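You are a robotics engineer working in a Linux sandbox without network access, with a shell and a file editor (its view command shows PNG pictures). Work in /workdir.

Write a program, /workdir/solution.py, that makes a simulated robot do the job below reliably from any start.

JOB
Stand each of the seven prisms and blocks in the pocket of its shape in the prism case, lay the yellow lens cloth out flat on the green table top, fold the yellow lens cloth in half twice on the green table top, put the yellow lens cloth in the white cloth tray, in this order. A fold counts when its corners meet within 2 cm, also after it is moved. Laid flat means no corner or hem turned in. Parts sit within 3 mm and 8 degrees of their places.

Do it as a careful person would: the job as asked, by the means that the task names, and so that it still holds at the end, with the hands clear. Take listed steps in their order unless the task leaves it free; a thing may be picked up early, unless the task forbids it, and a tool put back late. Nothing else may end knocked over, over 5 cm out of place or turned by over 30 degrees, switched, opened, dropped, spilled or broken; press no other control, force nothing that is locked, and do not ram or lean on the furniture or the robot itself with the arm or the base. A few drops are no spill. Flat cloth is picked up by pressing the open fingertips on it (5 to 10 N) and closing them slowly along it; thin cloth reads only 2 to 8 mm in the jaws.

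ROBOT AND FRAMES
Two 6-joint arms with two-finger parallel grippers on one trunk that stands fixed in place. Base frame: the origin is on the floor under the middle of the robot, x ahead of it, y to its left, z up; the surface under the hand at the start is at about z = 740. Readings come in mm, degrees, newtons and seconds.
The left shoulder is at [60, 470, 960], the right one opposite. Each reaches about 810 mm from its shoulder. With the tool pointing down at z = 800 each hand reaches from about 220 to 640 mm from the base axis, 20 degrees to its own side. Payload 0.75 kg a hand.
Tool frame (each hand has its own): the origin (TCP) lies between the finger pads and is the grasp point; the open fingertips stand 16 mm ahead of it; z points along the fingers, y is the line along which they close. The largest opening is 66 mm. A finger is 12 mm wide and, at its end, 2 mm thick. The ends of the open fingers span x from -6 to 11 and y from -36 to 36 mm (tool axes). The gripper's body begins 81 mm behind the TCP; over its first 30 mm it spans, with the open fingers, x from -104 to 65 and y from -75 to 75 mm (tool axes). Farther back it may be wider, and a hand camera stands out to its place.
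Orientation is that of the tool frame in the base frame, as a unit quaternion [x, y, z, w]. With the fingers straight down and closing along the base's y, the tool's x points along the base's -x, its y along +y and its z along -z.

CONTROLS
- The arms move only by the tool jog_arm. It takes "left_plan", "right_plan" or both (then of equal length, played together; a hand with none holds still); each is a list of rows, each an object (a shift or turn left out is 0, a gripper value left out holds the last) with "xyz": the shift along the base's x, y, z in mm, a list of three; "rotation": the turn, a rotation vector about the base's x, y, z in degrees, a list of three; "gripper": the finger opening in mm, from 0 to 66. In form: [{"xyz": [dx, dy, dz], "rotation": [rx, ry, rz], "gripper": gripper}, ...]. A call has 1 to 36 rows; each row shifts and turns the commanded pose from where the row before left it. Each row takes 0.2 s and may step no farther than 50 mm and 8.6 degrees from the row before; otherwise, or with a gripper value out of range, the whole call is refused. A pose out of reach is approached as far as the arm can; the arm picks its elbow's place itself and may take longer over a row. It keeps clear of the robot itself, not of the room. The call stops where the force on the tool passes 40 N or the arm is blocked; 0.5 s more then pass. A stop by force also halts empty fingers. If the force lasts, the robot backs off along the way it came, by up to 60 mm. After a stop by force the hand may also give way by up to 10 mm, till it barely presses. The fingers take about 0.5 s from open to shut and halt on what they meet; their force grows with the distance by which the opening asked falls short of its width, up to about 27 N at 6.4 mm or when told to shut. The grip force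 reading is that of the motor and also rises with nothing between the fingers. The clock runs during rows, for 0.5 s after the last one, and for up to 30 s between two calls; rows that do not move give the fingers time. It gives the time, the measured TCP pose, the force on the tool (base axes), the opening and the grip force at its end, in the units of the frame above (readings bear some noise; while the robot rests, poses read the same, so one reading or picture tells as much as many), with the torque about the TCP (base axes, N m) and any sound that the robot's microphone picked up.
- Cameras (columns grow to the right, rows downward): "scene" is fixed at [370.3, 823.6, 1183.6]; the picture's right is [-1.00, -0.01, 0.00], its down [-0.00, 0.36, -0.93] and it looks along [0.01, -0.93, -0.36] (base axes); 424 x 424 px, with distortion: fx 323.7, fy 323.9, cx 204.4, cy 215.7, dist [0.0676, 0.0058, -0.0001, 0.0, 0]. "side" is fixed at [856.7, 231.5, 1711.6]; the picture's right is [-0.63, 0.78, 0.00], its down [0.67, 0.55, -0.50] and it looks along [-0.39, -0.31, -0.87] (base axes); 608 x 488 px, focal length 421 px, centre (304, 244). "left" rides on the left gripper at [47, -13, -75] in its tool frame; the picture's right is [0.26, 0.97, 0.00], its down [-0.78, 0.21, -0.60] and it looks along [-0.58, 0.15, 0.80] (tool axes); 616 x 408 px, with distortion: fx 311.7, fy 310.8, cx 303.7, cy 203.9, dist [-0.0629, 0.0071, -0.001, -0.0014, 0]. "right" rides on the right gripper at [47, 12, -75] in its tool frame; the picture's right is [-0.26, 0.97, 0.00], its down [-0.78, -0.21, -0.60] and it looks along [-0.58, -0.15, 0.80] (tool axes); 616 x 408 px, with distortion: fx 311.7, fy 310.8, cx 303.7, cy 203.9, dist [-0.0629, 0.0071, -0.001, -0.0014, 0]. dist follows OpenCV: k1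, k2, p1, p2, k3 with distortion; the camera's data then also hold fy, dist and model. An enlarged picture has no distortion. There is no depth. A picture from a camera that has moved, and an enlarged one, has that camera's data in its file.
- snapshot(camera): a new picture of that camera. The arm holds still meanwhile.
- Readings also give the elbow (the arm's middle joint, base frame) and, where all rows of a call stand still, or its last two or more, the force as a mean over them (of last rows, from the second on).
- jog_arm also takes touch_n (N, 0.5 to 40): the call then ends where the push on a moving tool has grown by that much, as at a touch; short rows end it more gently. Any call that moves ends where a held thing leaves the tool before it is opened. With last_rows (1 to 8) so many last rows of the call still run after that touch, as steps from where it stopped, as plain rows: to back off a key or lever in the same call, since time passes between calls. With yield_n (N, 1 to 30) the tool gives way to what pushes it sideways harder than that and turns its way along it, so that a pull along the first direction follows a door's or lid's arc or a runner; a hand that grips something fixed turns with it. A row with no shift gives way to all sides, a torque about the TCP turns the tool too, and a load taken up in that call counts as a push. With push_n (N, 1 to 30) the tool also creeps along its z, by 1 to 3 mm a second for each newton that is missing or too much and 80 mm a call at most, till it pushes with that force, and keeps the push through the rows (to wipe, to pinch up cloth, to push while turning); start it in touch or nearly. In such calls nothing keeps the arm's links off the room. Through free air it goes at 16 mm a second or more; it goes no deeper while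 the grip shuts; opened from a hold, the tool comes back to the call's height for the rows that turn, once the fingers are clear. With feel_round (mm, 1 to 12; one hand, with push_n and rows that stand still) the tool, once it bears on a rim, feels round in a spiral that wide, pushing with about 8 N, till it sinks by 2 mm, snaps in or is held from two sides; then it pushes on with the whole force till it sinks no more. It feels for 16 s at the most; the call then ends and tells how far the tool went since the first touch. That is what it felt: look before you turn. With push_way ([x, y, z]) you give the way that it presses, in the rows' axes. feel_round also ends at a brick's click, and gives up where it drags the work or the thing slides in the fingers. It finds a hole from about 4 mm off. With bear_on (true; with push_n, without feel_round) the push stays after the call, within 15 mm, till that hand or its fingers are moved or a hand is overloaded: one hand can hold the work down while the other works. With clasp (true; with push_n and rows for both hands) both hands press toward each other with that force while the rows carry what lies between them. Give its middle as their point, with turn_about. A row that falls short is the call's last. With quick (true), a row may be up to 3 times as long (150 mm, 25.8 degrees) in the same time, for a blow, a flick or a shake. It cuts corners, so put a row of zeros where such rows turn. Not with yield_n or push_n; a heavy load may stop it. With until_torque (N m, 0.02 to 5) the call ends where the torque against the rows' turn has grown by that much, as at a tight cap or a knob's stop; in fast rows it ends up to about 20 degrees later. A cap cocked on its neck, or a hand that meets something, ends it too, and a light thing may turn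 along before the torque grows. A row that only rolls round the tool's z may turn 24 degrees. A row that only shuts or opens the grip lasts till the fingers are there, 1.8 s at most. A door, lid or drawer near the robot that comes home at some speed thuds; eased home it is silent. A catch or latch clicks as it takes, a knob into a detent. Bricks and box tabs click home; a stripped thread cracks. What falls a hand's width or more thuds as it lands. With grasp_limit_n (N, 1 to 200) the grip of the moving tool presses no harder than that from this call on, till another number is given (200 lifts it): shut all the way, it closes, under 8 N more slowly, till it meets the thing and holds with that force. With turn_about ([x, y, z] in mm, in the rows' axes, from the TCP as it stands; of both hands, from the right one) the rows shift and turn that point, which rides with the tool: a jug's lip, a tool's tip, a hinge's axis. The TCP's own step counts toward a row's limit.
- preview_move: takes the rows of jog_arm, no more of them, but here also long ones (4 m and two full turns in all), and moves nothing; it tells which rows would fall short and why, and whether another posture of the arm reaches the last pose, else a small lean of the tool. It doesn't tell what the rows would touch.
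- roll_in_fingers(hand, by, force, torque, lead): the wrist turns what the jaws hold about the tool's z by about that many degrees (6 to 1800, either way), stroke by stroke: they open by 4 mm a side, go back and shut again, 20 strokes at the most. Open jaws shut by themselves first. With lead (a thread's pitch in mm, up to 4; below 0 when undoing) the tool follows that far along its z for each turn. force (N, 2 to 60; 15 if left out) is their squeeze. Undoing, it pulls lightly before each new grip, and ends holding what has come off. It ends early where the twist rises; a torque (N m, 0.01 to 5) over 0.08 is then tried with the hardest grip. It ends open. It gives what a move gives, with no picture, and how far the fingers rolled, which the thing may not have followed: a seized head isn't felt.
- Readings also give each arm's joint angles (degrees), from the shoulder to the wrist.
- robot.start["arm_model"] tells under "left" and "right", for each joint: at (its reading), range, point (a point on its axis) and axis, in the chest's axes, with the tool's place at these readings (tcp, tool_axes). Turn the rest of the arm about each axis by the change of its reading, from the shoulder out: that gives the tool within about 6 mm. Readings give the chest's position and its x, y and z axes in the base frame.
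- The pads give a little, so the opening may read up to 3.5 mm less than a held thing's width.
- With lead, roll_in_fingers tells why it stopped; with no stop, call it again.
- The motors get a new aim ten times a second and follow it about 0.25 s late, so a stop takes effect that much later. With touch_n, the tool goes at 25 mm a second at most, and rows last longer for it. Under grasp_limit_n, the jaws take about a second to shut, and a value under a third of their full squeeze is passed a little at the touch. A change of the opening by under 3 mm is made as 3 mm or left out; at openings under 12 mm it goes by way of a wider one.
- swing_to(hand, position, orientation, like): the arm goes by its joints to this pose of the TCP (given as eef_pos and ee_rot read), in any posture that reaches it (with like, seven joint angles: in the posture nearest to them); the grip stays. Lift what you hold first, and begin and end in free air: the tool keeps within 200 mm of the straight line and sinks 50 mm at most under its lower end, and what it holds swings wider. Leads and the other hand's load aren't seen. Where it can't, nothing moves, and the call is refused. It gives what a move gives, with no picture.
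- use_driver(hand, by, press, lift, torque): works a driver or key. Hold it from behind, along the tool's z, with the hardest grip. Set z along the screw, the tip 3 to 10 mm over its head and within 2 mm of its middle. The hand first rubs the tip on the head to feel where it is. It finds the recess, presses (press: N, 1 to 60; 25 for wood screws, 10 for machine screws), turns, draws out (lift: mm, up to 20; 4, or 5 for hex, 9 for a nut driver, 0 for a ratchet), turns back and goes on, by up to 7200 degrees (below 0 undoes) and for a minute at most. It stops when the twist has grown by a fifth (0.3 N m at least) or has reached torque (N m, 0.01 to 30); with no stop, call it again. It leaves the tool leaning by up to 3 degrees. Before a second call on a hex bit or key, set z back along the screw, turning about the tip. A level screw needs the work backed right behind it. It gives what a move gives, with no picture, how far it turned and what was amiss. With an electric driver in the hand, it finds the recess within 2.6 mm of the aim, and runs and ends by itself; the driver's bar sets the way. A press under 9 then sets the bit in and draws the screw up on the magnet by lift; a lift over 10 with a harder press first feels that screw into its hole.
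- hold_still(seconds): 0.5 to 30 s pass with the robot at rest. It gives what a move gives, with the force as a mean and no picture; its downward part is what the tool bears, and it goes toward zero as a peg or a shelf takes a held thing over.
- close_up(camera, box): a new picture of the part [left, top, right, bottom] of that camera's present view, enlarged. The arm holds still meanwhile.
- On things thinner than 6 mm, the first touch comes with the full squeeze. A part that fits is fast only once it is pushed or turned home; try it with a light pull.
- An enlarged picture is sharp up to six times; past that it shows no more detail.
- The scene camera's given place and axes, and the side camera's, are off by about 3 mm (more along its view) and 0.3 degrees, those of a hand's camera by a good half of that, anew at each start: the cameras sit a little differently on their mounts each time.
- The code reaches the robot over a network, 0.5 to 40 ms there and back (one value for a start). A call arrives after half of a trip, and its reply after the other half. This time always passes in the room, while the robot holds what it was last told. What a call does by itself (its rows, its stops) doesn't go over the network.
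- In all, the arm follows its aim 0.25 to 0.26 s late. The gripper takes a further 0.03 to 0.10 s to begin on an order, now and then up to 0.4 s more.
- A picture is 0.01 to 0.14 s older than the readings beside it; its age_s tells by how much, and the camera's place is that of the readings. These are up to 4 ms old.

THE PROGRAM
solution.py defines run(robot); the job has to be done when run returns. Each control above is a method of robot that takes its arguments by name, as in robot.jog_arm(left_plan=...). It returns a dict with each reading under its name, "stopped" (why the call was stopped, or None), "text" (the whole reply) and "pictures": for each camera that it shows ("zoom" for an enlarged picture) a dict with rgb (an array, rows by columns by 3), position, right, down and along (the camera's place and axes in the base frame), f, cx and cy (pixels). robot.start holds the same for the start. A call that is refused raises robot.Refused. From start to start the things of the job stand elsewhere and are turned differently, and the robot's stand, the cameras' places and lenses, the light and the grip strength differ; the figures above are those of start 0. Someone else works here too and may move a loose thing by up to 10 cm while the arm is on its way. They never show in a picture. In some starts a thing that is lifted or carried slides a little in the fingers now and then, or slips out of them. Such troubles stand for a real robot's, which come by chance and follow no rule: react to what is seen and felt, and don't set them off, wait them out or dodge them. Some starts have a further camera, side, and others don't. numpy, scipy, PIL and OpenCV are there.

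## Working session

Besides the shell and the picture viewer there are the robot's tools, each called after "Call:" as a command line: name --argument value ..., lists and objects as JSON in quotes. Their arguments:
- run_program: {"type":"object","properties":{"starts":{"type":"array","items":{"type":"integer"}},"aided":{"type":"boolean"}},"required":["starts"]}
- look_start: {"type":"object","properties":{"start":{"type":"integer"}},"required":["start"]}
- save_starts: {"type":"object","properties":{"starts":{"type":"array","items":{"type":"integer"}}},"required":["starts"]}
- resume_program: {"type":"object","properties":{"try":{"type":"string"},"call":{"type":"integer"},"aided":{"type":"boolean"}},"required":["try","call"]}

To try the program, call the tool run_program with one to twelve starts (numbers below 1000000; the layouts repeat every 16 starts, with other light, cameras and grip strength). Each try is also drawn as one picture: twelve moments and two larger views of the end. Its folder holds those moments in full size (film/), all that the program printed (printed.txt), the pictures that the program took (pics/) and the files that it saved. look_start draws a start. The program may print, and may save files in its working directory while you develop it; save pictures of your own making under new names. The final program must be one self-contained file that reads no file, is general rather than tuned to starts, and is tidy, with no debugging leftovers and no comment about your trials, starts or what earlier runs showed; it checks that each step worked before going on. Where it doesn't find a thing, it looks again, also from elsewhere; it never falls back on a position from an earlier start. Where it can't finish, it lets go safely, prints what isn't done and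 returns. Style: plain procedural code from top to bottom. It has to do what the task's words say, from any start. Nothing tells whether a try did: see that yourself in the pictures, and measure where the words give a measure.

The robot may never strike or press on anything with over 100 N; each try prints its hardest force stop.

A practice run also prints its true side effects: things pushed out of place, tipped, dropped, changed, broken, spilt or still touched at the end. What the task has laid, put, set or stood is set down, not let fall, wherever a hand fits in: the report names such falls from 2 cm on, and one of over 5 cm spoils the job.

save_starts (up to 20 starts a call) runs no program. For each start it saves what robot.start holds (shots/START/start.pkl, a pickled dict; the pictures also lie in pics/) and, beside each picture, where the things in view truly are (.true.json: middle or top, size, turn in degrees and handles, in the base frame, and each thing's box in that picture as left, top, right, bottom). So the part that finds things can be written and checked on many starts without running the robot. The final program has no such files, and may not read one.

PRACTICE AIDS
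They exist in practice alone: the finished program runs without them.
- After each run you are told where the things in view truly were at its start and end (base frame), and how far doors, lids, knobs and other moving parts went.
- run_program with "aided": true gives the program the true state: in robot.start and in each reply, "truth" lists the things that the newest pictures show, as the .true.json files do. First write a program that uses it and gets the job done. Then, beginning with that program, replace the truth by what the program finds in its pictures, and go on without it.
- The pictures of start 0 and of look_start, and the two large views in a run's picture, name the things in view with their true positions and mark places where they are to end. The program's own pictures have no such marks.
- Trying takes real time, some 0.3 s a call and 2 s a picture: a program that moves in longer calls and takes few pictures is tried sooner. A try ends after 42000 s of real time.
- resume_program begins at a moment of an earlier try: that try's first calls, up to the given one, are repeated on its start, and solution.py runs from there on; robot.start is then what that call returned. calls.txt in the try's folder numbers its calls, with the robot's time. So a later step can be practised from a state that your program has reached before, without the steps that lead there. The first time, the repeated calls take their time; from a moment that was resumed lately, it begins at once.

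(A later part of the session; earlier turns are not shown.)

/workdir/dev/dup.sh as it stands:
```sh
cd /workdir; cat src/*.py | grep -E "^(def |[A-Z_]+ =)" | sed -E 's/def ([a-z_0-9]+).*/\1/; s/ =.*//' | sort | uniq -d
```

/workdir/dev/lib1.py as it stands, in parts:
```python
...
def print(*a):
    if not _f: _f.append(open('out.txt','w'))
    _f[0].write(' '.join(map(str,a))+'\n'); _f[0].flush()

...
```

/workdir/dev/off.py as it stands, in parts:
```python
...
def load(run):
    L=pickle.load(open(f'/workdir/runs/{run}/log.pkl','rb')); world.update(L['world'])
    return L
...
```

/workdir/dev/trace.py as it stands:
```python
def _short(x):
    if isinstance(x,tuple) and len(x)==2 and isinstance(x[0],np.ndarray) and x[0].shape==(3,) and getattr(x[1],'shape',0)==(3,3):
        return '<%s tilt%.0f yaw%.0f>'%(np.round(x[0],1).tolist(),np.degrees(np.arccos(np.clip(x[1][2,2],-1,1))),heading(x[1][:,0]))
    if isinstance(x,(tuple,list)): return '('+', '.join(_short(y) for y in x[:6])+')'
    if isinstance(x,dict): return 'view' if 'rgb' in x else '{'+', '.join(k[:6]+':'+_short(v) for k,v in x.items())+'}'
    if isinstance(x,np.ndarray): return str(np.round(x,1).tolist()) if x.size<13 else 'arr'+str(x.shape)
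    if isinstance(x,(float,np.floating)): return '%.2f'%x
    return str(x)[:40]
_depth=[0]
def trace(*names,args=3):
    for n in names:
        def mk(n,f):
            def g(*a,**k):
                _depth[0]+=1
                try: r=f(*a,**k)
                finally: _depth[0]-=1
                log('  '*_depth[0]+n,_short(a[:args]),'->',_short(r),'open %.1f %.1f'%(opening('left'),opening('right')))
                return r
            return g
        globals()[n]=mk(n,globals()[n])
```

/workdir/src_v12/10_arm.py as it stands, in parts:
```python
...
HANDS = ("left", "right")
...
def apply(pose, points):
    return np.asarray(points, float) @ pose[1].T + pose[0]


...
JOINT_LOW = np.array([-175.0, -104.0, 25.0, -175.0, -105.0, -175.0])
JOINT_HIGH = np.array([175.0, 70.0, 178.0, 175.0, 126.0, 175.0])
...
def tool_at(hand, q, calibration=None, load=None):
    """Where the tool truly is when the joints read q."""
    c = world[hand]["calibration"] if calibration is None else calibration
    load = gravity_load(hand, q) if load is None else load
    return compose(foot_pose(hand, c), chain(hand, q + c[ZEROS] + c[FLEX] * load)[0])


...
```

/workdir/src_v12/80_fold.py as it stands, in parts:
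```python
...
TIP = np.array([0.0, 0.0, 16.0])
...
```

```bash
cd /workdir && ls runs/115_start125 | head -20; sed -n '160,171p;445,452p' runs/115_start125/calls.txt | cut -c1-220; cat src/20_move.py
```

```text
calls.txt
film
film.png
log.pkl
out.txt
pics
printed.txt
solution.py
160 304.8 s jog_arm
161 309.5 s jog_arm
162 309.5 s snapshot
163 309.6 s snapshot
164 312.1 s jog_arm
165 313.1 s jog_arm
166 313.8 s jog_arm
167 315.3 s jog_arm
168 326.4 s jog_arm
169 329.6 s jog_arm
170 332.6 s jog_arm
171 332.6 s snapshot
445 873.0 s snapshot
446 875.6 s jog_arm
447 876.3 s jog_arm
448 877.2 s jog_arm
449 878.7 s jog_arm
450 885.6 s jog_arm
451 888.8 s jog_arm
452 891.8 s jog_arm


# ---------------------------------------------------------------- moving the arms

# A joint rests short of its command: its weight sags it, and friction holds it anywhere in a band.
# An arm's "slack" tells where in that band each joint is, from -1 to 1.
SAG = np.array([0.0, 0.17, 0.125, 0.5, 0.6, 0.0])
BAND = np.array([0.15, 0.50, 0.48, 0.12, 0.20, 0.15])
BAND_PER_LOAD = np.array([0.0, 0.09, 0.0, 0.0, 0.0, 0.0])


def friction_band(hand, q):
    return BAND + BAND_PER_LOAD * np.abs(gravity_load(hand, q))


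def command_for(hand, q, slack):
    return q - SAG * gravity_load(hand, q) + slack * friction_band(hand, q)


def take_readings(reply, commands=None):
    """Note a reply; `commands` holds the last joint command of each hand that was moved."""
    world["readings"] = reply
    for hand in HANDS:
        arm = world[hand]
        q = read_joints(hand, reply)
        if commands and hand in commands:
            command = q if reply["stopped"] else commands[hand]
            slack = (command - command_for(hand, q, 0.0)) / friction_band(hand, q)
            arm["slack"] = np.clip(slack, -1.0, 1.0)
        arm["q"] = q
    return reply


def rows_along(hand, path):
    """The rows that lead the joints through `path`, and the last joint command."""
    arm = world[hand]
    q, slack = arm["q"], arm["slack"]
    command = command_for(hand, q, slack)
    pose, rows = chain(hand, command)[0], []
    for target in path:
        moving = np.abs(target - q) > 0.03
        slack, q = np.where(moving, np.sign(target - q), slack), np.where(moving, target, q)
        command = command_for(hand, target, slack)
        ahead = chain(hand, command)[0]
        rows.append({"xyz": ahead[0] - pose[0], "rotation": to_rotvec(ahead[1] @ pose[1].T)})
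        pose = ahead
    return rows, command


def within_row_limits(rows):
    """Carry what exceeds a row's limits over to the next row."""
    shift, twist, result = np.zeros(3), np.eye(3), []
    for row in rows:
        shift, twist = shift + row["xyz"], to_matrix(row["rotation"]) @ twist
        step = shift * min(1.0, 49.0 / (np.linalg.norm(shift) + 1e-9))
        rotvec = to_rotvec(twist)
        rotvec *= min(1.0, 8.5 / (np.linalg.norm(rotvec) + 1e-9))
        shift, twist = shift - step, twist @ to_matrix(-rotvec)
        result.append(dict(row, xyz=step.tolist(), rotation=rotvec.tolist()))
    return result


def follow(paths, grips=None, **options):
    """Lead one or both hands through joint paths of equal length; `grips` gives openings row by row."""
    count = len(next(iter(paths.values())))
    for first in range(0, count, 36):
        plans, commands = {}, {}
        for hand, path in paths.items():
            rows, commands[hand] = rows_along(hand, path[first:first + 36])
            for row, grip in zip(rows, (grips or {}).get(hand, [])[first:first + 36]):
                row["gripper"] = float(np.clip(grip, 0.0, 66.0))
            plans[hand + "_plan"] = within_row_limits(rows)
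        reply = take_readings(world["robot"].jog_arm(**plans, **options), commands)
        if reply["stopped"]:
            return False
    return True


def pace(tracks, speed):
    """Rows for dense joint tracks of equal length: at most `speed` mm a row, easing in and out."""
    effort = 0.0
    for hand, track in tracks.items():
        poses = [chain(hand, q)[0] for q in track]
        steps = np.array([gap(a, b) for a, b in zip(poses, poses[1:])])
        swing = np.abs(np.diff(track, axis=0)).max(axis=1)
        effort = np.maximum(effort, np.max([steps[:, 0] / speed, steps[:, 1] / 7.0, swing / 12.0], axis=0))
    marks = np.r_[0.0, np.cumsum(effort + 1e-9)]
    count = int(np.ceil(marks[-1])) + (2 if marks[-1] > 1.0 else 1 if marks[-1] > 0.3 else 0)
    weights = np.minimum(np.minimum(np.arange(1, count + 1) / 2.0, np.arange(count, 0, -1) / 2.5), 1.0)
    at = np.cumsum(weights) / weights.sum() * marks[-1]
    return {hand: np.array([np.interp(at, marks, joint) for joint in np.array(track).T]).T
            for hand, track in tracks.items()}


def straight_track(hand, poses, q=None, steps=8):
    """Joints along straight lines through `poses`, from q on; None where the arm cannot follow them."""
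    track = [world[hand]["q"] if q is None else q]
    for goal in poses:
        origin = tool_at(hand, track[-1])
        for t in np.arange(1, steps + 1) / steps:
            ahead = joints_for(hand, blend(origin, goal, t), track[-1], margin=0.5)
            if ahead is None or np.abs(ahead - track[-1]).max() > 60.0:
                return None
            track.append(ahead)
    return np.array(track)


def move(goals, speed=30.0, grips=None, **options):
    """Move hands in straight lines through their lists of poses. Tells whether they got through."""
    tracks = {hand: straight_track(hand, poses) for hand, poses in goals.items()}
    if any(track is None for track in tracks.values()):
        return False
    return follow(pace(tracks, speed), {hand: [grip] for hand, grip in (grips or {}).items()}, **options)


def settle(goals, tolerance=1.0, tries=3):
    """Bring hands to their poses, correcting until they are within `tolerance`."""
    for _ in range(tries):
        off = {hand: [pose] for hand, pose in goals.items()
               if np.max(np.array(gap(tool(hand), pose)) / [1.0, 0.6]) > tolerance}
        if not off or not move(off, speed=15.0):
            break
    return all(gap(tool(hand), pose)[0] < 3.0 * tolerance for hand, pose in goals.items())


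def set_grips(grips, rows=1, **options):
    """Open or shut fingers, evenly over some rows, with the arms at rest."""
    plans = {hand + "_plan": [{"gripper": float(np.clip(g, 0.0, 66.0))}
                              for g in np.linspace(opening(hand), grip, rows + 1)[1:]]
             for hand, grip in grips.items()}
    return take_readings(world["robot"].jog_arm(**plans, **options))


# A finger's sections in the tool frame: z, least and greatest x, and its inner and outer y from the pad.
FINGER = np.array([[-75.0, -25, 23, 5, 28], [-51, -36, 27, 4, 28], [-34, -29, 13, 3, 24], [16, -7, 5.5, 0, 2.5]])
# The rest of the hand as boxes (middle and half size): rail, camera, housing and wrist.
BODY = np.array([[[0, 0, -95], [33, 77, 16]], [[42, 0, -89], [23, 25, 11]],
                 [[-75, 0, -118], [40, 27, 22]], [[0, 0, -175], [42, 45, 65]]], float)


def box_corners(centre, half):
    return np.asarray(centre, float) + np.array(list(itertools.product((-1, 1), repeat=3))) * half


def finger_corners(section, gape, side):
    z, x_low, x_high, y_in, y_out = section
    return np.array([[x, side * (gape / 2 + y), z] for x in (x_low, x_high) for y in (y_in, y_out)])


BODY_CORNERS = np.concatenate([box_corners(*box) for box in BODY])


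def lowest_point(pose, gape=66.0, load=()):
    """Height of the lowest point of the hand and of the points `load` (tool frame) that it carries."""
    fingers = [finger_corners(section, gape, side) for section in FINGER for side in (-1, 1)]
    return apply(pose, np.concatenate([BODY_CORNERS, *fingers, np.reshape(load, (-1, 3))]))[:, 2].min()


def clearance(pose, gape, points):
    """Distance from the hand, with the space between its fingers, to the nearest of some points."""
    local = apply(inverse(pose), np.reshape(points, (-1, 3)))
    x, y, z = local.T
    x_low, x_high, _, y_out = (np.interp(z, FINGER[:, 0], column) for column in FINGER[:, 1:].T)
    beyond = [np.c_[np.maximum(x_low - x, x - x_high), np.abs(y) - gape / 2 - y_out, np.abs(z + 30.0) - 46.0]]
    beyond += [np.abs(local - middle) - half for middle, half in BODY]
    return min(np.linalg.norm(part.clip(0), axis=1).min(initial=np.inf) for part in beyond)


def swing_track(hand, goal, floor, load):
    """Joints from here to the joints `goal`, arched to keep the hand above `floor`; a load is kept at that height."""
    track = np.linspace(world[hand]["q"], goal, 25)
    ends = [lowest_point(tool_at(hand, q), load=load) for q in track[[0, -1]]]
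    for k, way in enumerate(track[1:-1], 1):
        least = min(floor, ends[0] + 25.0 * k, ends[1] + 25.0 * (24 - k))
        most = max(floor, ends[0] - 10.0 * k, ends[1] - 10.0 * (24 - k)) if len(load) else np.inf
        for _ in range(6):
            pose = tool_at(hand, way)
            height = lowest_point(pose, load=load)
            lack = np.clip(height, least, most) - height
            if abs(lack) < 1.0:
                break
            way[1] -= np.degrees(lack / max(np.linalg.norm((pose[0] - world[hand]["shoulder"])[:2]), 250.0))
    return track


def swing(hand, goal, floor=TABLE_Z + 70.0, speed=45.0, grip=None, load=()):
    """Take a hand through free air to the joints `goal`. Tells whether it arrived."""
    for _ in range(2):
        follow(pace({hand: swing_track(hand, goal, floor, load)}, speed), None if grip is None else {hand: [grip]})
        if gap(tool(hand), tool_at(hand, goal))[0] < 15.0 and np.abs(world[hand]["q"] - goal).max() < 25.0:
            return True
    return False
```

```bash
cd /workdir && cat dev/mk.sh; cat dev/off.py | head -50; ls dev/*.py | wc -l; grep -n "def dev_run" -A45 dev/dev*.py dev/log*.py 2>/dev/null | head -90
```

```text
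#!/bin/bash
cd /workdir; cat src/*.py dev/hooks.py dev/trace.py "$@" > solution.py; python3 -m py_compile solution.py
dev/dup.sh
import glob,pickle,sys,time,json
import os; os.path.exists("/workdir/v/a.png") and os.remove("/workdir/v/a.png")
exec(''.join(open(f).read() for f in sorted(glob.glob('/workdir/src/*.py'))))
np.set_printoptions(precision=2,suppress=True,linewidth=200)
class Fake:
    def __init__(s,n): s.start=pickle.load(open(f'/workdir/shots/{n%16}/start.pkl','rb'))
def truth0(n): return {t['name']:t for t in json.load(open(f'/workdir/shots/{n%16}/pics/000_side.true.json'))['things']}
def load(run):
    L=pickle.load(open(f'/workdir/runs/{run}/log.pkl','rb')); world.update(L['world'])
    return L
def dec(v): return dict(v,rgb=cv2.imdecode(v['rgb'],1).astype(np.float32))
def show(ims,cols,w=None,fn='/workdir/v/a.png'):
    ims=[np.clip(i,0,255).astype(np.uint8) for i in ims]; ims=[np.dstack([i]*3) if i.ndim==2 else i for i in ims]
    w=w or 1800//cols; h=int(w*ims[0].shape[0]/ims[0].shape[1]); o=[]
    for im in ims:
        s=min(w/im.shape[1],h/im.shape[0]); im=cv2.resize(im,None,fx=s,fy=s,interpolation=cv2.INTER_AREA)[:h,:w]; b=np.zeros((h,w,3),np.uint8); b[:im.shape[0],:im.shape[1]]=im; o.append(b)
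    while len(o)%cols: o.append(np.zeros((h,w,3),np.uint8))
    cv2.imwrite(fn,np.vstack([np.hstack(o[i:i+cols]) for i in range(0,len(o),cols)])[:,:,::-1])
def draw_prism(im,view,name,pose,col=(255,0,0)):
    fr=wire_frame(name,1.5); w=edges_in_sight(fr,apply(inverse(pose),view['pose'][0]))
    for p in project(view,apply(pose,fr[0][w>0])): cv2.circle(im,(int(p[0]*8),int(p[1]*8)),6,col,-1,cv2.LINE_AA,3)
    return im
def u8(v): return np.ascontiguousarray(np.clip(v['rgb'],0,255).astype(np.uint8))
190
```

```bash
cd /workdir && cat dev/hooks.py | head -80; python3 - <<'E'
import glob
for f in sorted(glob.glob('/workdir/runs/11[0-5]_*/calls.txt')):
    T=[l.split() for l in open(f) if l[0].isdigit()]
    o=[(b[0],round(float(b[1])-float(a[1]),1)) for a,b in zip(T,T[1:]) if float(b[1])-float(a[1])>9.5]
    if o: print(f.split('/')[-2],o[:20])
E
```

```text
# ================= DEV HOOKS (not in the final program)
import pickle as _pk, time as _tm, traceback as _tb
VERBOSE=False; _out=[]; VIEWS=[]; MOVES=[]; TRUTH={}
def log(*a):
    if not _out: _out.append(open('out.txt','w'))
    np.set_printoptions(precision=2,suppress=True,linewidth=200)
    _out[0].write('[%d %.0fs] '%(_Rob.n,world.get('readings',{}).get('clock',0))+' '.join(('%.2f'%x if isinstance(x,float) else str(x)) for x in a)+'\n'); _out[0].flush()
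class _Rob:
    n=0
    def __init__(s,r): s.r=r; s.start=r.start; s.Refused=r.Refused; s.note(r.start)
    def note(s,o):
        for t in o.get('truth') or []: TRUTH[t['name']]=t
    def __getattr__(s,name):
        def f(**k):
            o=getattr(s.r,name)(**k); _Rob.n+=1; s.note(o)
            if o.get('stopped'): log('STOPPED',name,o['stopped'][:150])
            if k.get('push_n') and VERBOSE: log('TEXT',o['text'][:900].replace('\n',' | '))
            for key in o:
                if 'short' in key: log('SHORT',key,str(o[key])[:150])
            return o
        return f
_look=look
def look(camera,around=None):
    v=_look(camera,around); v['n']=_Rob.n
    VIEWS.append(dict(v,rgb=cv2.imencode('.png',v['rgb'].astype(np.uint8))[1],tag=world.get('tag'),truth=dict(TRUTH)))
    return v
_follow=follow
def follow(paths,grips=None,**o):
    before={h:(world[h]['q'].copy(),world[h]['slack'].copy()) for h in paths}
    r=_follow(paths,grips,**o)
    for h in paths: MOVES.append((h,before[h],np.array(paths[h]),world[h]['q'].copy(),r,o))
    return r
def dump():
    _pk.dump(dict(views=VIEWS,moves=MOVES,world={k:v for k,v in world.items() if k not in('robot','readings')},truth=TRUTH,ckpt=CKPT),open('log.pkl','wb'))
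def dev_run(robot,fn):
    try: fn(_Rob(robot))
    except Exception: log(_tb.format_exc()); print("EXC",_tb.format_exc()[-200:])
    finally: log('cpu',_tm.process_time()); dump()
CKPT={}
def checkpoint(name):
    w={k:v for k,v in world.items() if k not in('robot','surveyed','lenses')}
    w['readings']={k:v for k,v in w['readings'].items() if k not in('pictures','truth')}
    w['lenses']={c:dict(v,rgb=v['rgb'].shape) for c,v in world['lenses'].items()}
    CKPT[name]=(_Rob.n,_pk.dumps(w)); log('CHECKPOINT',name,_Rob.n)
def restore(robot,blob):
    import base64,zlib
    n,b=_pk.loads(zlib.decompress(base64.b64decode(blob))); world.update(_pk.loads(b)); _Rob.n=n; world['robot']=robot
    for v in world['lenses'].values(): v['rgb']=np.zeros(v['rgb'],np.float32)
112_start79 [('87', 10.7), ('99', 10.9)]
112_start80 [('114', 11.5)]
112_start81 [('420', 10.7)]
112_start92 [('324', 10.7)]
112_start93 [('366', 15.5), ('402', 10.9)]
113_start100 [('930', 10.7), ('1036', 11.5), ('1090', 10.7)]
113_start103 [('605', 10.7), ('818', 11.0)]
113_start105 [('1182', 11.5)]
113_start106 [('655', 11.0), ('696', 10.7), ('1046', 10.8)]
113_start108 [('480', 11.0), ('618', 15.6), ('752', 15.5), ('783', 11.0), ('852', 11.6), ('1010', 10.9), ('1108', 10.9), ('1181', 15.5)]
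113_start109 [('892', 10.9)]
113_start110 [('404', 11.6)]
113_start96 [('603', 10.7)]
113_start97 [('509', 11.6), ('528', 10.7)]
113_start98 [('459', 11.6)]
113_start99 [('351', 10.9), ('650', 10.7), ('969', 10.7)]
114_start106 [('75', 15.6)]
114_start109 [('195', 11.1)]
114_start97 [('91', 11.5)]
115_start112 [('452', 11.8)]
115_start114 [('397', 10.7)]
115_start117 [('113', 11.0)]
115_start119 [('104', 10.9)]
115_start121 [('679', 10.9)]
115_start122 [('112', 15.5)]
115_start125 [('168', 11.1)]
```

```bash
cd /workdir && cat > /tmp/a.py <<'E'
exec(open('/workdir/dev/off.py').read())
L=load('115_start125')
for h in HANDS:
    M=[m for m in L['moves'] if m[0]==h]
    for i,(a,b) in enumerate(zip(M,M[1:])):
        if np.abs(a[3]-b[1][0]).max()>60: print(h,i,'before',a[3].round(),'after',b[1][0].round(),tool_at(h,a[3])[0].round(),tool_at(h,b[1][0])[0].round())
E
python3 /tmp/a.py; grep -n "def joints_for" -B32 -A45 src/10_arm.py | cut -c1-150
```

```text
left 84 before [ 53.  55.  65. -35.  63. 103.] after [50. 68. 38.  3. 43. -5.] [472. 106. 760.] [498. -58. 761.]
left 248 before [ 54.  59.  57. -34.  67. 103.] after [ 50.  68.  38.   6.  43. -10.] [473.  87. 761.] [497. -58. 761.]
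left 421 before [ 53.  59.  57. -34.  68. 104.] after [50. 66. 42.  3. 41. -5.] [474.  94. 760.] [495. -53. 760.]
right 98 before [39. 60. 51. -2. 54. -8.] after [ 60.  37.  99. -20.  52. 111.] [542. -78. 761.] [ 312. -137.  759.]
right 280 before [ 38.  62.  47.  -1.  57. -11.] after [ 59.  37.  99. -19.  53. 114.] [556. -88. 758.] [ 313. -140.  759.]
right 452 before [ 38.  62.  46.  -0.  57. -13.] after [ 59.  36.  99. -19.  52. 112.] [555. -85. 758.] [ 313. -139.  759.]
135-    moment = np.cross(hand_centre - wrist, -UP) * 0.009
136-    pitch_axis = to_matrix(along * q[3] * SENSE[hand][3]) @ bearing(waist + 90.0)
137-    at_elbow = ((hand_centre - elbow) * 0.009 + (wrist - elbow) * 0.0035) @ out
138-    at_shoulder = at_elbow + (elbow - shoulder) @ out * 0.020
139-    return np.array([0.0, at_shoulder, at_elbow, moment @ along, moment @ pitch_axis, moment @ R[:, 2]]) * SENSE[hand]
140-
141-
142-# The calibration of an arm: joint zeros, joint flex, shift and tilt of its foot, shift and tilt of its camera.
143-ZEROS, FLEX, FOOT_SHIFT, FOOT_TILT, LENS_SHIFT, LENS_TILT = (
144-    slice(0, 6), slice(6, 12), slice(12, 15), slice(15, 18), slice(18, 21), slice(21, 24))
145-CALIBRATION_SPREAD = np.array([1.0, 0.8, 0.8, 3.0, 2.0, 3.0] + [0.01, 0.06, 0.1, 0.5, 0.5, 0.01]
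146-                              + [1.0] * 3 + [0.3] * 3 + [2.0] * 3 + [0.2] * 3)
147-
148-
149-def foot_pose(hand, calibration):
150-    R, shoulder = to_matrix(calibration[FOOT_TILT]), world[hand]["shoulder"]
151-    return shoulder - R @ shoulder + calibration[FOOT_SHIFT], R
152-
153-
154-def tool_at(hand, q, calibration=None, load=None):
155-    """Where the tool truly is when the joints read q."""
156-    c = world[hand]["calibration"] if calibration is None else calibration
157-    load = gravity_load(hand, q) if load is None else load
158-    return compose(foot_pose(hand, c), chain(hand, q + c[ZEROS] + c[FLEX] * load)[0])
159-
160-
161-def camera_mount(hand, calibration=None):
162-    c = world[hand]["calibration"] if calibration is None else calibration
163-    position, R = world[hand]["mount"]
164-    return position + c[LENS_SHIFT], to_matrix(c[LENS_TILT]) @ R
165-
166-
167:def joints_for(hand, pose, near=None, margin=2.0):
168-    """Joint readings that truly bring the tool to a pose; None if it is out of reach."""
169-    c = world[hand]["calibration"]
170-    near = world[hand]["q"] if near is None else near
171-    q = ideal_joints(hand, compose(inverse(foot_pose(hand, c)), pose), near + c[ZEROS])
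172-    if q is None:
173-        return None
174-    q = q - c[ZEROS] - c[FLEX] * gravity_load(hand, q - c[ZEROS])
175-    room = np.array([1.0, 1.0, 4.0, 3.0, 2.0, 3.0]) * margin
176-    return q if np.all((q > JOINT_LOW + room) & (q < JOINT_HIGH - room)) else None
177-
178-
179-def posture_for(hand, pose, margin=2.0):
180-    """Joints for a pose with the wrist bent the usual way and clear of its straight position; else None."""
181-    q = joints_for(hand, pose, USUAL_WRIST, margin)
182-    return q if q is not None and q[4] > 14.0 and abs(q[3]) < 110.0 else None
183-
184-
185-def tool(hand):
186-    return tool_at(hand, world[hand]["q"])
187-
188-
189-def opening(hand):
190-    return world["readings"][hand + "_opening"]
191-
192-
193-def read_joints(hand, readings):
194-    """Joint angles, sharpened with the finer readings of the elbow and the tool."""
195-    q = np.array(readings[hand + "_joint angles"], float)[JOINTS]
196-    R = Rotation.from_quat(readings[hand + "_ee_rot"]).as_matrix()
197-
198-    def misfit(x):
199-        (position, axes), elbow, _ = chain(hand, x)
200-        twist = axes @ R.T
201-        return np.r_[(x - q) / 0.04, (position - readings[hand + "_eef_pos"]) / 0.15,
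202-                     (elbow - readings[hand + "_elbow"]) / 0.2, (twist - twist.T)[[2, 0, 1], [1, 2, 0]] / 0.0016]
203-
204-    r = misfit(q)
205-    slope = np.array([(misfit(q + 0.01 * e) - r) / 0.01 for e in np.eye(6)]).T
206-    return q - np.linalg.lstsq(slope, r, rcond=None)[0]
```

```bash
cd /workdir && cat > /tmp/a.py <<'E'
exec(open('/workdir/dev/off.py').read())
L=load('115_start125'); print(JOINT_LOW,JOINT_HIGH)
M=L['moves']
for i,m in enumerate(M):
    h=m[0]; p=tool_at(h,m[3])
    if abs(p[1][2,1])>0.3 and p[0][2]<810: print(i,h[0],'from',m[1][0].round(1),'goal',m[2][-1].round(1),'got',m[3].round(1),len(m[2]),apply(p,TIP).round())
E
python3 /tmp/a.py | cut -c1-230 | head -40
```

```text
[-175. -104.   25. -175. -105. -175.] [175.  70. 178. 175. 126. 175.]
162 l from [ 29.4  47.1  66.8  24.1  60.9 -63. ] goal [ 23.4  63.8  47.9  34.6  67.4 -34.5] got [ 23.4  64.8  46.2  34.6  67.9 -34. ] 10 [558. 134. 747.]
163 r from [ 30.5  45.4  70.9  24.2  56.6 -60.3] goal [ 26.3  57.6  60.2  34.5  54.4 -22.5] got [ 25.8  57.7  60.4  34.7  54.1 -22.5] 10 [ 555. -120.  748.]
164 l from [ 23.4  64.8  46.2  34.6  67.9 -34. ] goal [ 23.4  63.8  47.9  34.6  67.4 -34.5] got [ 23.4  64.6  46.7  34.5  68.  -33.6] 2 [556. 135. 747.]
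165 r from [ 25.8  57.7  60.4  34.7  54.1 -22.5] goal [ 26.3  57.6  60.2  34.5  54.4 -22.5] got [ 25.9  57.7  60.2  34.9  54.5 -22.6] 2 [ 554. -119.  748.]
166 l from [ 23.4  64.6  46.7  34.5  68.  -33.6] goal [ 23.4  63.8  47.9  34.6  67.4 -34.5] got [ 23.4  63.8  48.2  34.7  67.4 -34.9] 1 [554. 136. 748.]
167 r from [ 25.9  57.7  60.2  34.9  54.5 -22.6] goal [ 26.3  57.6  60.2  34.5  54.4 -22.5] got [ 26.2  57.7  60.1  34.6  54.6 -22.6] 1 [ 553. -116.  750.]
168 l from [ 23.4  63.8  48.2  34.7  67.4 -34.9] goal [ 23.4  63.3  48.3  34.6  67.6 -34.7] got [ 23.4  63.2  49.4  34.7  67.1 -35.2] 5 [551. 137. 748.]
169 r from [ 26.2  57.7  60.1  34.6  54.6 -22.6] goal [ 26.2  57.2  60.2  34.4  54.8 -22.3] got [ 26.4  57.3  60.1  34.   55.  -21.9] 5 [ 551. -115.  752.]
170 l from [ 23.4  63.1  49.   34.6  67.6 -34.9] goal [ 21.   59.9  45.   33.1  74.9 -32.6] got [ 20.9  60.2  45.6  33.1  74.7 -32.8] 13 [564. 159. 796.]
510 l from [ 29.8  47.8  66.2  24.8  60.3 -61.5] goal [ 24.2  64.4  46.6  34.6  66.6 -32.1] got [ 23.9  64.4  46.9  35.3  66.5 -32.3] 10 [558. 127. 750.]
511 r from [ 27.   47.3  69.7  33.6  57.7 -73.3] goal [ 23.   57.4  64.5  46.9  51.  -48.1] got [ 22.7  57.8  64.4  47.4  51.4 -47.9] 10 [ 564. -126.  748.]
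512 r from [ 22.7  57.8  64.4  47.4  51.4 -47.9] goal [ 23.   57.4  64.5  46.9  51.  -48.1] got [ 22.8  57.7  64.8  47.3  50.9 -47.9] 1 [ 564. -127.  746.]
513 l from [ 23.9  64.5  46.6  35.4  66.6 -32.1] goal [ 24.2  64.4  46.6  34.6  66.6 -32.1] got [ 24.   64.3  46.7  34.5  66.8 -31.9] 2 [558. 129. 750.]
514 r from [ 22.8  57.7  64.8  47.3  50.9 -47.9] goal [ 23.   57.4  64.5  46.9  51.  -48.1] got [ 23.1  57.3  64.8  46.7  50.8 -48.4] 2 [ 564. -124.  750.]
515 l from [ 24.   64.3  46.7  34.5  66.8 -31.9] goal [ 24.   63.8  46.8  34.4  67.  -31.7] got [ 24.   63.8  47.4  34.3  66.8 -31.7] 5 [556. 130. 750.]
516 r from [ 23.1  57.3  64.8  46.7  50.8 -48.4] goal [ 23.1  56.8  64.9  46.5  51.  -48. ] got [ 23.1  56.9  65.1  46.5  50.9 -48.3] 5 [ 563. -125.  752.]
853 l from [ 29.8  46.7  68.   25.1  55.8 -59.6] goal [ 24.5  58.6  58.6  36.7  53.3 -23.6] got [ 24.4  59.5  56.9  36.4  53.7 -23.3] 10 [571. 128. 749.]
854 r from [ 26.9  48.5  67.5  33.3  58.8 -71.8] goal [ 23.4  59.   61.1  45.9  51.9 -46.1] got [ 23.   59.6  60.1  45.7  52.6 -45.6] 10 [ 573. -120.  749.]
855 l from [ 24.4  59.5  56.9  36.4  53.7 -23.3] goal [ 24.5  58.6  58.6  36.7  53.3 -23.6] got [ 24.4  59.1  58.   36.9  53.3 -23.1] 2 [568. 128. 747.]
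856 r from [ 23.   59.6  60.1  45.7  52.6 -45.6] goal [ 23.4  59.   61.1  45.9  51.9 -46.1] got [ 23.1  59.6  60.4  46.1  51.6 -45.7] 2 [ 575. -120.  748.]
857 l from [ 24.4  59.1  58.   36.9  53.3 -23.1] goal [ 24.5  58.6  58.6  36.7  53.3 -23.6] got [ 24.5  58.7  58.7  36.7  53.4 -23.5] 2 [565. 129. 747.]
858 r from [ 23.1  59.6  60.4  46.1  51.6 -45.7] goal [ 23.4  59.   61.1  45.9  51.9 -46.1] got [ 23.5  58.9  61.5  45.6  51.5 -46. ] 2 [ 570. -118.  749.]
859 l from [ 24.5  58.7  58.7  36.7  53.4 -23.5] goal [ 24.5  58.3  58.8  36.6  53.7 -23.2] got [ 24.6  58.5  59.1  36.6  53.5 -23.5] 5 [563. 129. 748.]
860 r from [ 23.5  58.9  61.5  45.6  51.5 -46. ] goal [ 23.5  58.4  61.6  45.4  51.7 -45.7] got [ 23.5  58.5  61.9  45.3  51.9 -45.5] 5 [ 567. -119.  750.]
941 l from [ 42.4  56.3  60.1  52.   37.8 -69.4] goal [ 41.8  62.8  57.6  55.6  26.1 -36.6] got [ 41.7  63.4  56.4  56.2  26.6 -36.6] 10 [527. -50. 753.]
942 r from [ 29.9  42.5  75.3  23.3  59.6 -65.4] goal [ 24.1  57.9  59.6  33.3  65.4 -38.3] got [ 24.2  57.9  59.8  33.7  65.5 -38.4] 10 [ 525. -140.  750.]
943 l from [ 41.7  63.4  56.4  56.2  26.6 -36.6] goal [ 41.8  62.8  57.6  55.6  26.1 -36.6] got [ 41.8  63.3  56.4  54.9  26.1 -35.8] 1 [528. -49. 753.]
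944 r from [ 24.2  57.9  59.8  33.7  65.5 -38.4] goal [ 24.1  57.9  59.6  33.3  65.4 -38.3] got [ 24.2  58.1  59.4  33.7  65.4 -38.1] 1 [ 527. -139.  750.]
945 l from [ 41.8  63.3  56.4  54.9  26.1 -35.8] goal [ 41.8  62.8  57.6  55.6  26.1 -36.6] got [ 42.   62.4  58.1  56.5  25.6 -37.5] 1 [524. -49. 754.]
946 r from [ 24.2  58.1  59.4  33.7  65.4 -38.1] goal [ 24.1  57.9  59.6  33.3  65.4 -38.3] got [ 24.2  57.9  59.9  33.2  65.2 -38.2] 1 [ 525. -141.  748.]
947 l from [ 42.   62.4  58.1  56.5  25.6 -37.5] goal [ 42.   61.9  58.3  56.   25.7 -36.9] got [ 42.1  61.8  59.   56.7  25.5 -37.8] 5 [521. -48. 755.]
948 r from [ 24.2  57.9  59.9  33.2  65.2 -38.2] goal [ 24.3  57.4  60.   33.1  65.5 -37.9] got [ 24.3  57.4  60.4  33.   65.6 -38. ] 5 [ 523. -141.  751.]
949 l from [ 41.8  61.8  59.3  55.2  26.  -36.6] goal [ 39.3  54.   64.6  52.6  29.2 -35. ] got [ 39.4  54.4  65.   52.6  28.5 -35. ] 13 [529. -18. 794.]
```

```bash
cd /workdir && cat > /tmp/a.py <<'E'
exec(open('/workdir/dev/off.py').read())
L=load('115_start125')
M=L['moves']
for i in (168,169,170,171,172,515,516,517,518,519,859,860,861,862):
    m=M[i]; h=m[0]; p=tool_at(h,m[3])
    print(i,h[0],'from',m[1][0].round(1),'goal',m[2][-1].round(1),'got',m[3].round(1),len(m[2]),apply(p,TIP).round())
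E
python3 /tmp/a.py | cut -c1-230; cat runs/115_start125/printed.txt | head -20 | cut -c1-300; python3 - <<'E'
import glob,re
for r in sorted(glob.glob('/workdir/runs/11[3-5]_*')):
    T={int(l.split()[0]):float(l.split()[1]) for l in open(r+'/calls.txt') if l[0].isdigit()}
    for l in open(r+'/out.txt'):
        if 'REL let go' in l:
            n=int(l[1:].split()[0]); print(r[-12:],n,round(T[n-1]-T[n-2],1),round(T[n]-T[n-1],1),l[l.index('go')+2:].strip()[:120])
E
```

```text
168 l from [ 23.4  63.8  48.2  34.7  67.4 -34.9] goal [ 23.4  63.3  48.3  34.6  67.6 -34.7] got [ 23.4  63.2  49.4  34.7  67.1 -35.2] 5 [551. 137. 748.]
169 r from [ 26.2  57.7  60.1  34.6  54.6 -22.6] goal [ 26.2  57.2  60.2  34.4  54.8 -22.3] got [ 26.4  57.3  60.1  34.   55.  -21.9] 5 [ 551. -115.  752.]
170 l from [ 23.4  63.1  49.   34.6  67.6 -34.9] goal [ 21.   59.9  45.   33.1  74.9 -32.6] got [ 20.9  60.2  45.6  33.1  74.7 -32.8] 13 [564. 159. 796.]
171 r from [ 26.4  57.3  60.2  33.8  55.  -21.6] goal [ 23.9  52.7  58.5  31.7  61.5 -19.4] got [ 24.   52.6  59.1  32.2  60.8 -20.1] 13 [ 563. -135.  803.]
172 l from [ 20.9  60.2  45.6  33.1  74.7 -32.8] goal [ 38.9  24.9  42.   22.9 115.3  18.6] got [ 38.7  24.9  41.1  22.7 115.2  18.6] 12 [ 357.  141. 1129.]
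515 l from [ 24.   64.3  46.7  34.5  66.8 -31.9] goal [ 24.   63.8  46.8  34.4  67.  -31.7] got [ 24.   63.8  47.4  34.3  66.8 -31.7] 5 [556. 130. 750.]
516 r from [ 23.1  57.3  64.8  46.7  50.8 -48.4] goal [ 23.1  56.8  64.9  46.5  51.  -48. ] got [ 23.1  56.9  65.1  46.5  50.9 -48.3] 5 [ 563. -125.  752.]
517 l from [ 24.   63.8  47.4  34.3  66.8 -31.7] goal [ 21.5  60.4  43.9  32.9  73.9 -29.5] got [ 21.5  60.4  44.3  32.5  74.1 -29.3] 13 [568. 153. 799.]
518 r from [ 23.1  56.8  65.3  46.4  50.9 -48.2] goal [ 20.4  51.9  64.3  43.   56.6 -44.6] got [ 20.5  52.2  63.8  42.6  56.8 -44.1] 13 [ 576. -147.  801.]
519 l from [ 21.5  60.4  44.3  32.5  74.1 -29.3] goal [ 41.3   9.1  65.6  13.  104.9  -0.4] got [ 41.    8.8  66.3  13.2 104.6  -0.6] 12 [ 323.  181. 1116.]
859 l from [ 24.5  58.7  58.7  36.7  53.4 -23.5] goal [ 24.5  58.3  58.8  36.6  53.7 -23.2] got [ 24.6  58.5  59.1  36.6  53.5 -23.5] 5 [563. 129. 748.]
860 r from [ 23.5  58.9  61.5  45.6  51.5 -46. ] goal [ 23.5  58.4  61.6  45.4  51.7 -45.7] got [ 23.5  58.5  61.9  45.3  51.9 -45.5] 5 [ 567. -119.  750.]
861 l from [ 24.6  58.3  59.   36.4  54.2 -22.8] goal [ 22.1  53.7  57.4  34.3  60.6 -20.7] got [ 22.1  53.9  57.2  34.4  60.1 -20.9] 13 [576. 150. 801.]
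862 r from [ 23.5  58.4  61.9  45.   51.9 -45.4] goal [ 20.9  53.5  60.9  41.9  57.7 -42.1] got [ 20.9  53.4  61.3  42.2  57.3 -42.4] 13 [ 580. -141.  801.]
Not done: folding the cloth twice with its corners meeting
Not done: putting the cloth in the tray
113_start109 559 1.4 3.1 |l 0:+0 +12 z0 3:+21 +15 z11 |r 1:-6 +5 z0 2:+4 -7 z22
113_start109 811 1.7 3.2 |l 1:+2 +5 z8 2:-1 +3 z10 |r 0:-7 -1 z8 3:+3 -6 z13
113_start109 893 10.9 3.2 |l |r 0:+10 +0 z15 1:+1 +5 z2 2:-1 +0 z3 3:+11 -2 z12
113_start110 853 2.6 3.2 |l 2:+2 +16 z12 3:+3 -11 z0 |r 0:-6 -6 z0 1:-3 -24 z7
/113_start99 514 1.3 3.1 |l 0:-1 +2 z0 1:+31 +14 z15 |r 2:+0 -15 z1 3:-4 -6 z0
114_start100 206 1.9 3.1 |l 0:-4 -5 z11 3:-6 -3 z1 |r 1:+21 -9 z9 2:-5 -10 z0
114_start101 317 1.7 3.2 |l 1:+11 +8 z21 2:-25 +23 z0 |r 0:+23 +5 z8 3:+11 -5 z23
114_start102 163 1.4 3.1 |l 0:-7 -1 z0 1:+3 -9 z2 |r 2:+9 -12 z1 3:-4 -12 z0
114_start102 245 1.7 3.2 |l |r 0:-10 -20 z0 1:-3 -21 z1 2:+5 -28 z14 3:+26 -26 z12
114_start103 190 2.6 3.1 |l 0:+22 -15 z17 3:-10 +12 z8 |r 1:+25 -17 z15 2:+1 +1 z3
114_start104 177 2.2 3.2 |l 2:-1 +8 z10 3:+5 -4 z7 |r 0:-2 -9 z0 1:+3 -22 z10
114_start104 380 2.6 3.1 |l 0:-12 +11 z2 1:+2 +7 z13 |r 2:+13 -13 z19 3:+13 +0 z1
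114_start105 245 1.5 3.1 |l 1:+3 -1 z3 2:-1 +1 z0 |r 0:+8 -9 z13 3:+1 -7 z7
114_start106 214 2.0 3.2 |l 0:+10 -8 z15 1:-4 -8 z10 |r 2:-10 -35 z0 3:+27 -27 z17
114_start107 348 2.6 3.1 |l 2:+3 -5 z4 3:+1 -1 z4 |r 0:-2 -6 z0 1:+17 -6 z12
114_start108 165 8.2 3.1 |l 0:+6 +6 z6 1:+25 +4 z16 |r 2:+3 +6 z10 3:+2 +11 z0
114_start108 338 2.1 3.2 |l 0:+3 +2 z0 1:+10 +0 z2 |r 2:+9 +6 z3 3:+4 +2 z5
114_start108 421 2.5 3.1 |l |r 0:+2 -15 z0 1:+3 -20 z3 2:+0 -19 z6 3:+19 -12 z6
114_start109 173 1.3 3.2 |l 1:-5 +16 z0 2:+3 +13 z4 |r 0:+7 +5 z3 3:+1 +2 z9
114_start109 364 1.3 3.1 |l 0:+1 +9 z8 3:+8 +2 z12 |r 1:+6 +7 z0 2:-7 +3 z0
/114_start97 277 1.9 3.1 |l 1:-4 +1 z4 2:-4 -1 z10 |r 0:+6 -6 z2 3:+18 -3 z9
/114_start99 148 1.7 3.1 |l 1:-4 +5 z0 2:-5 -4 z9 |r 0:-2 -3 z3 3:+24 -5 z14
/114_start99 229 1.5 3.1 |l |r 0:+8 -34 z8 1:+2 -29 z0 2:+0 -37 z0 3:+4 -36 z2
115_start112 350 2.6 7.1 |l 1:+21 +2 z16 2:-2 +15 z0 |r 0:+24 +0 z20 3:+3 +8 z7
115_start112 513 2.8 3.2 |l 0:-5 -2 z1 3:-8 +3 z0 |r 1:+13 +0 z9 2:-1 +4 z6
115_start113 215 1.7 3.2 |l 0:-28 +12 z0 1:+5 -1 z11 |r 2:+26 -1 z5 3:+6 -12 z7
115_start113 550 6.5 3.3 |l 0:-1 -6 z0 3:+21 -2 z17 |r 1:+0 -6 z0 2:+2 -25 z9
115_start113 651 1.5 3.1 |l |r 0:+12 -4 z0 1:+45 -19 z10 2:+11 -10 z14 3:+10 -1 z13
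115_start114 216 1.9 3.1 |l 0:+0 +1 z3 3:+8 -5 z2 |r 1:-3 +1 z4 2:+26 +3 z17
115_start114 301 1.3 3.1 |l |r 0:-4 -2 z1 1:+17 -8 z19 2:-9 -17 z0 3:+0 -7 z1
115_start114 535 6.1 3.1 |l 2:+17 +0 z14 3:+9 -3 z2 |r 0:-13 -13 z3 1:+9 -8 z15
115_start114 621 6.5 3.2 |l |r 0:+15 -11 z16 1:+1 -14 z7 2:+3 -3 z6 3:+3 -5 z0
115_start115 174 1.9 3.1 |l 1:+12 +7 z15 2:-7 +15 z1 |r 0:+11 +2 z16 3:+1 -2 z8
115_start115 293 1.7 3.1 |l |r 0:+7 -34 z18 1:+12 -23 z5 2:+13 -19 z0 3:+27 -29 z15
115_start115 565 1.7 3.1 |l 2:+6 +14 z15 3:+0 +5 z15 |r 0:+3 -3 z10 1:+21 -7 z13
115_start115 653 1.3 3.1 |l |r 0:-2 -18 z6 1:-4 -15 z3 2:-4 -17 z2 3:-1 -12 z2
115_start116 276 6.2 3.2 |l 2:+6 -6 z17 3:-10 +2 z0 |r 0:-4 -3 z0 1:+26 -7 z8
115_start116 362 1.5 3.2 |l |r 0:+35 -23 z17 1:+19 -35 z5 2:+4 -27 z10 3:+6 -19 z0
115_start116 602 2.0 3.2 |l 0:-9 +2 z6 1:+3 -6 z10 |r 2:-2 -10 z0 3:+3 +2 z0
115_start116 695 1.3 3.2 |l |r 0:-3 -12 z2 1:-2 -20 z8 2:+6 -19 z16 3:+21 -27 z10
115_start117 173 1.7 3.2 |l 0:-6 +4 z0 1:+11 -3 z10 |r 2:-6 -29 z0 3:-3 -17 z10
115_start117 279 1.5 3.2 |l |r 0:+0 -17 z0 1:+3 -23 z10 2:+6 -23 z28 3:+17 -41 z24
115_start117 425 1.5 3.1 |l 0:-9 +6 z6 1:-9 +5 z6 |r 2:-3 -8 z11 3:+20 -16 z12
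115_start117 503 1.6 3.1 |l |r 0:-6 -12 z3 1:-6 -12 z2 2:-9 -23 z1 3:-8 -23 z1
115_start119 164 1.3 3.2 |l 0:+11 -5 z5 1:+6 -5 z10 |r 2:-7 -14 z0 3:+23 -16 z12
115_start119 242 1.5 3.1 |l |r 0:+6 -11 z4 1:+6 -4 z3 2:+27 -7 z19 3:+2 +3 z6
115_start119 756 1.3 3.1 |l 2:+2 +1 z13 3:+4 -9 z6 |r 0:+7 +3 z5 1:+5 +8 z0
115_start121 175 1.3 3.2 |l 1:+1 +3 z3 2:+0 +3 z1 |r 0:+3 +2 z12 3:+1 +0 z12
115_start121 254 1.7 3.2 |l |r 0:-5 -5 z3 1:+1 -11 z1 2:+0 -14 z0 3:+7 -2 z5
115_start121 479 2.0 3.1 |l 0:-1 +10 z4 1:+0 +0 z10 |r 2:+0 -4 z7 3:-7 +1 z0
115_start121 566 6.5 3.2 |l |r 0:+7 -10 z1 1:+4 -20 z0 2:+8 -21 z17 3:+34 -21 z17
115_start121 740 1.5 3.2 |l 1:+16 -3 z11 2:+0 +5 z0 |r 0:-4 -6 z11 3:-2 -7 z9
115_start121 817 1.3 3.2 |l |r 0:+6 -10 z6 1:+7 -17 z6 2:+6 -10 z0 3:+17 -13 z5
115_start122 277 1.9 3.2 |l 0:-3 -7 z10 3:-7 -3 z2 |r 1:+22 -12 z8 2:+2 -7 z0
115_start122 358 1.8 3.1 |l |r 0:+6 -26 z5 1:+7 -38 z2 2:+20 -19 z19 3:+2 -20 z0
115_start122 561 1.4 3.1 |l 1:-3 -10 z0 2:+2 -10 z10 |r 0:-11 -25 z1 3:+20 -24 z17
115_start122 641 1.7 3.2 |l |r 0:+40 -25 z16 1:+7 -28 z0 2:+9 -32 z3 3:+10 -38 z4
115_start125 169 11.1 3.2 |l 0:-15 +13 z0 1:+41 -38 z9 |r 2:+3 -21 z6 3:+9 +1 z8
115_start125 451 6.9 3.2 |l 1:-5 +10 z9 2:+17 +7 z31 |r 0:-6 -6 z0 3:+47 +22 z4
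115_start125 734 1.9 3.2 |l 1:-2 +10 z10 2:+6 +12 z15 |r 0:-4 +2 z0 3:+11 +2 z10
115_start125 835 1.7 3.2 |l |r 0:+24 +2 z16 1:+8 -1 z5 2:+6 -5 z7 3:+13 -12 z16
115_start126 744 1.8 3.1 |l 0:-14 +0 z6 1:+9 -7 z8 |r 2:+11 -4 z12 3:+17 -10 z0
115_start126 829 2.6 3.1 |l |r 0:+7 -12 z3 1:+10 -15 z7 2:+4 -29 z11 3:+34 -20 z10
115_start127 413 1.7 3.1 |l 0:-20 +10 z0 3:+0 -3 z8 |r 1:+8 -1 z6 2:+21 -14 z19
115_start127 507 1.9 3.1 |l |r 0:-10 -1 z0 1:-3 -3 z20 2:-25 +0 z3 3:-6 -12 z2
```

```bash
cd /workdir && for r in runs/115_*; do grep -B7 -A2 "NO PLAN" $r/out.txt | grep -vE "SEE|STATE|CHECKP|inspect|pinch \(" | sed -E "s/ +/ /g; s/^/${r##*start} /" | cut -c1-170; done | head -70
```

```text
112 [678 1397s] CHOSE {'left': ([479.0, -12.0], 59), 'right': ([391.0, -211.0], 9)}
112 [686 1412s] PINCH l 1 9 off -15 lean -30 ang 126 r 639 k0 d8 z13 open 2.30 touch [27. 3.] pin [30. 9.]
112 [686 1412s] PINCH r 1 9 off 15 lean 15 ang 176 r 419 k1 d95 z2 open 2.00 touch [25. 8.] pin [25. 7.]
112 [686 1412s] NO PLAN
112 [686 1412s] lay_down () -> False open 2.3 2.0
112 --
112 [716 1465s] CHOSE {'left': ([456.0, -21.0], 51), 'right': ([399.0, -292.0], 4)}
112 [724 1480s] EARLY 4.80 1.80
112 [725 1480s] STOPPED jog_arm stopped in row 1 (left hand): the held thing left the tool; the commanded pose is now the measured one
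112 [725 1481s] PINCH l 1 9 off -30 lean -30 ang 114 r 631 k3 d9 z11 open 3.60 touch [25. -2.] pin [32. 3.]
112 [725 1481s] PINCH r 1 9 off 0 lean 0 ang 98 r 381 k2 d8 z0 open 1.80 touch [28. -1.] pin [31. -1.]
112 [725 1481s] NO PLAN
112 [725 1481s] lay_down () -> False open 3.6 1.8
126 [364 785s] CHOSE {'left': ([569.0, 32.0], 11), 'right': ([285.0, 34.0], 4)}
126 [372 799s] PINCH l 1 9 off 30 lean -30 ang 97 r 673 k3 d3 z9 open 1.40 touch [21. 13.] pin [17. 20.]
126 [372 799s] PINCH r 1 9 off 0 lean 15 ang 88 r 550 k2 d3 z0 open 0.00 touch [24. 5.] pin [18. 8.]
126 [380 812s] PINCH r 1 14 off 0 lean 15 ang 88 r 546 k2 d3 z12 open 2.20 touch [31. 5.] pin [25. 9.]
126 [380 812s] NO PLAN
126 [380 812s] lay_down () -> False open 1.4 2.2
127 [583 1185s] STOPPED jog_arm stopped in row 2 (right hand): the held thing left the tool; the commanded pose is now the measured one
127 [583 1186s] near 187.00
127 [583 1186s] near 200.00
127 [583 1186s] near 215.00
127 [583 1186s] near 245.00
127 [583 1186s] near 290.00
127 [583 1186s] lay_down () -> False open 2.1 0.0
127 [586 1194s] NO PLAN
127 [593 1210s] CHOSE {'left': ([391.0, -44.0], 19)}
127 [601 1224s] PINCH l 1 9 off 0 lean 15 ang 94 r 613 k3 d11 z16 open 7.70 touch [25. -4.] pin [18. -9.]
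127 [601 1224s] NO PLAN
127 [601 1224s] NO PLAN
127 --
127 [780 1577s] CHOSE {'left': ([364.0, -72.0], 9), 'right': ([452.0, -210.0], 2)}
127 [788 1592s] PINCH l 1 9 off -15 lean 30 ang 124 r 621 k1 d5 z0 open 1.80 touch [25. -9.] pin [ 24. -12.]
127 [788 1592s] PINCH r 1 9 off 15 lean 15 ang 91 r 469 k2 d58 z2 open 2.10 touch [26. 6.] pin [27. -0.]
127 [791 1600s] near 187.00
127 [791 1600s] NO PLAN
127 [791 1600s] near 200.00
127 [791 1600s] NO PLAN
127 [791 1600s] near 215.00
127 [791 1600s] NO PLAN
127 [791 1600s] near 245.00
127 [791 1600s] NO PLAN
127 [791 1600s] near 290.00
127 [791 1600s] NO PLAN
127 [791 1600s] lay_down () -> False open 1.8 1.8
127 [801 1628s] Traceback (most recent call last):
```

```bash
cd /workdir && cat > /tmp/a.py <<'E'
import glob,re
R=[]
for r in sorted(glob.glob('/workdir/runs/1[01][0-9]_*')):
    try: Ls=open(r+'/out.txt').read().split('\n')
    except: continue
    op=None; cur=None
    for l in Ls:
        if ' OPEN ' in l: op=l
        if 'FLATTEN' in l and cur is None and op: cur=(op,int(l.split()[1][:-2]))
        if 'flatten (' in l and cur:
            c=eval(re.search(r'\[\(.*\)\]',cur[0]).group(0)); s=[float(x) for x in re.findall(r'(\d+)\.',cur[0].split(')]')[1])]
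            R.append((max(x[0] for x in c),max(x[1] for x in c),min(s),'True' in l,int(l.split()[1][:-2])-cur[1],r[-12:])); cur=None
import numpy as np
for lo,hi in((0,8),(8,12),(12,16),(16,20),(20,25),(25,40)):
    X=[x for x in R if lo<=x[0]<hi]
    print(lo,hi,len(X),sum(x[3] for x in X),round(np.mean([x[4] for x in X])), 'per success',round(sum(x[4] for x in X)/max(1,sum(x[3] for x in X))))
for lo,hi in((240,262),(262,270),(270,277),(277,283),(283,300)):
    X=[x for x in R if lo<=x[2]<hi]
    print(lo,hi,len(X),sum(x[3] for x in X),round(np.mean([x[4] for x in X])), 'per success',round(sum(x[4] for x in X)/max(1,sum(x[3] for x in X))))
print([x for x in R if x[0]>=20])
E
python3 /tmp/a.py | cut -c1-2500
```

```text
0 8 34 29 103 per success 121
8 12 54 48 98 per success 110
12 16 33 28 125 per success 147
16 20 26 18 137 per success 197
20 25 10 7 143 per success 205
25 40 16 2 137 per success 1098
240 262 16 9 125 per success 222
262 270 20 14 190 per success 271
270 277 28 22 117 per success 149
277 283 49 37 107 per success 142
283 300 60 50 97 per success 116
[(28, 56, 269.0, True, 201, '/102_start32'), (23, 47, 277.0, True, 61, '/103_start35'), (21, 40, 274.0, True, 88, '/104_start32'), (20, 39, 266.0, True, 229, '/104_start41'), (21, 30, 273.0, True, 59, '/107_start32'), (30, 56, 258.0, True, 121, '/107_start33'), (27, 49, 279.0, False, 87, '/107_start38'), (36, 82, 284.0, False, 31, '/107_start38'), (27, 29, 263.0, False, 288, '/107_start41'), (22, 29, 283.0, True, 61, '/108_start33'), (29, 29, 278.0, False, 261, '/108_start38'), (20, 31, 262.0, True, 120, '/109_start41'), (25, 49, 286.0, False, 60, '/109_start46'), (24, 56, 289.0, False, 87, '/109_start46'), (26, 53, 286.0, False, 58, '/109_start46'), (26, 55, 282.0, False, 87, '/109_start46'), (26, 56, 288.0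, False, 87, '/109_start46'), (20, 38, 251.0, False, 59, '/109_start47'), (23, 45, 262.0, False, 250, '113_start110'), (22, 45, 286.0, True, 420, '114_start107'), (34, 77, 272.0, False, 201, '115_start126'), (34, 75, 281.0, False, 44, '115_start126'), (28, 46, 283.0, False, 139, '115_start126'), (27, 73, 277.0, False, 156, '115_start126'), (25, 77, 263.0, False, 205, '115_start126'), (31, 36, 276.0, False, 169, '115_start126')]
```

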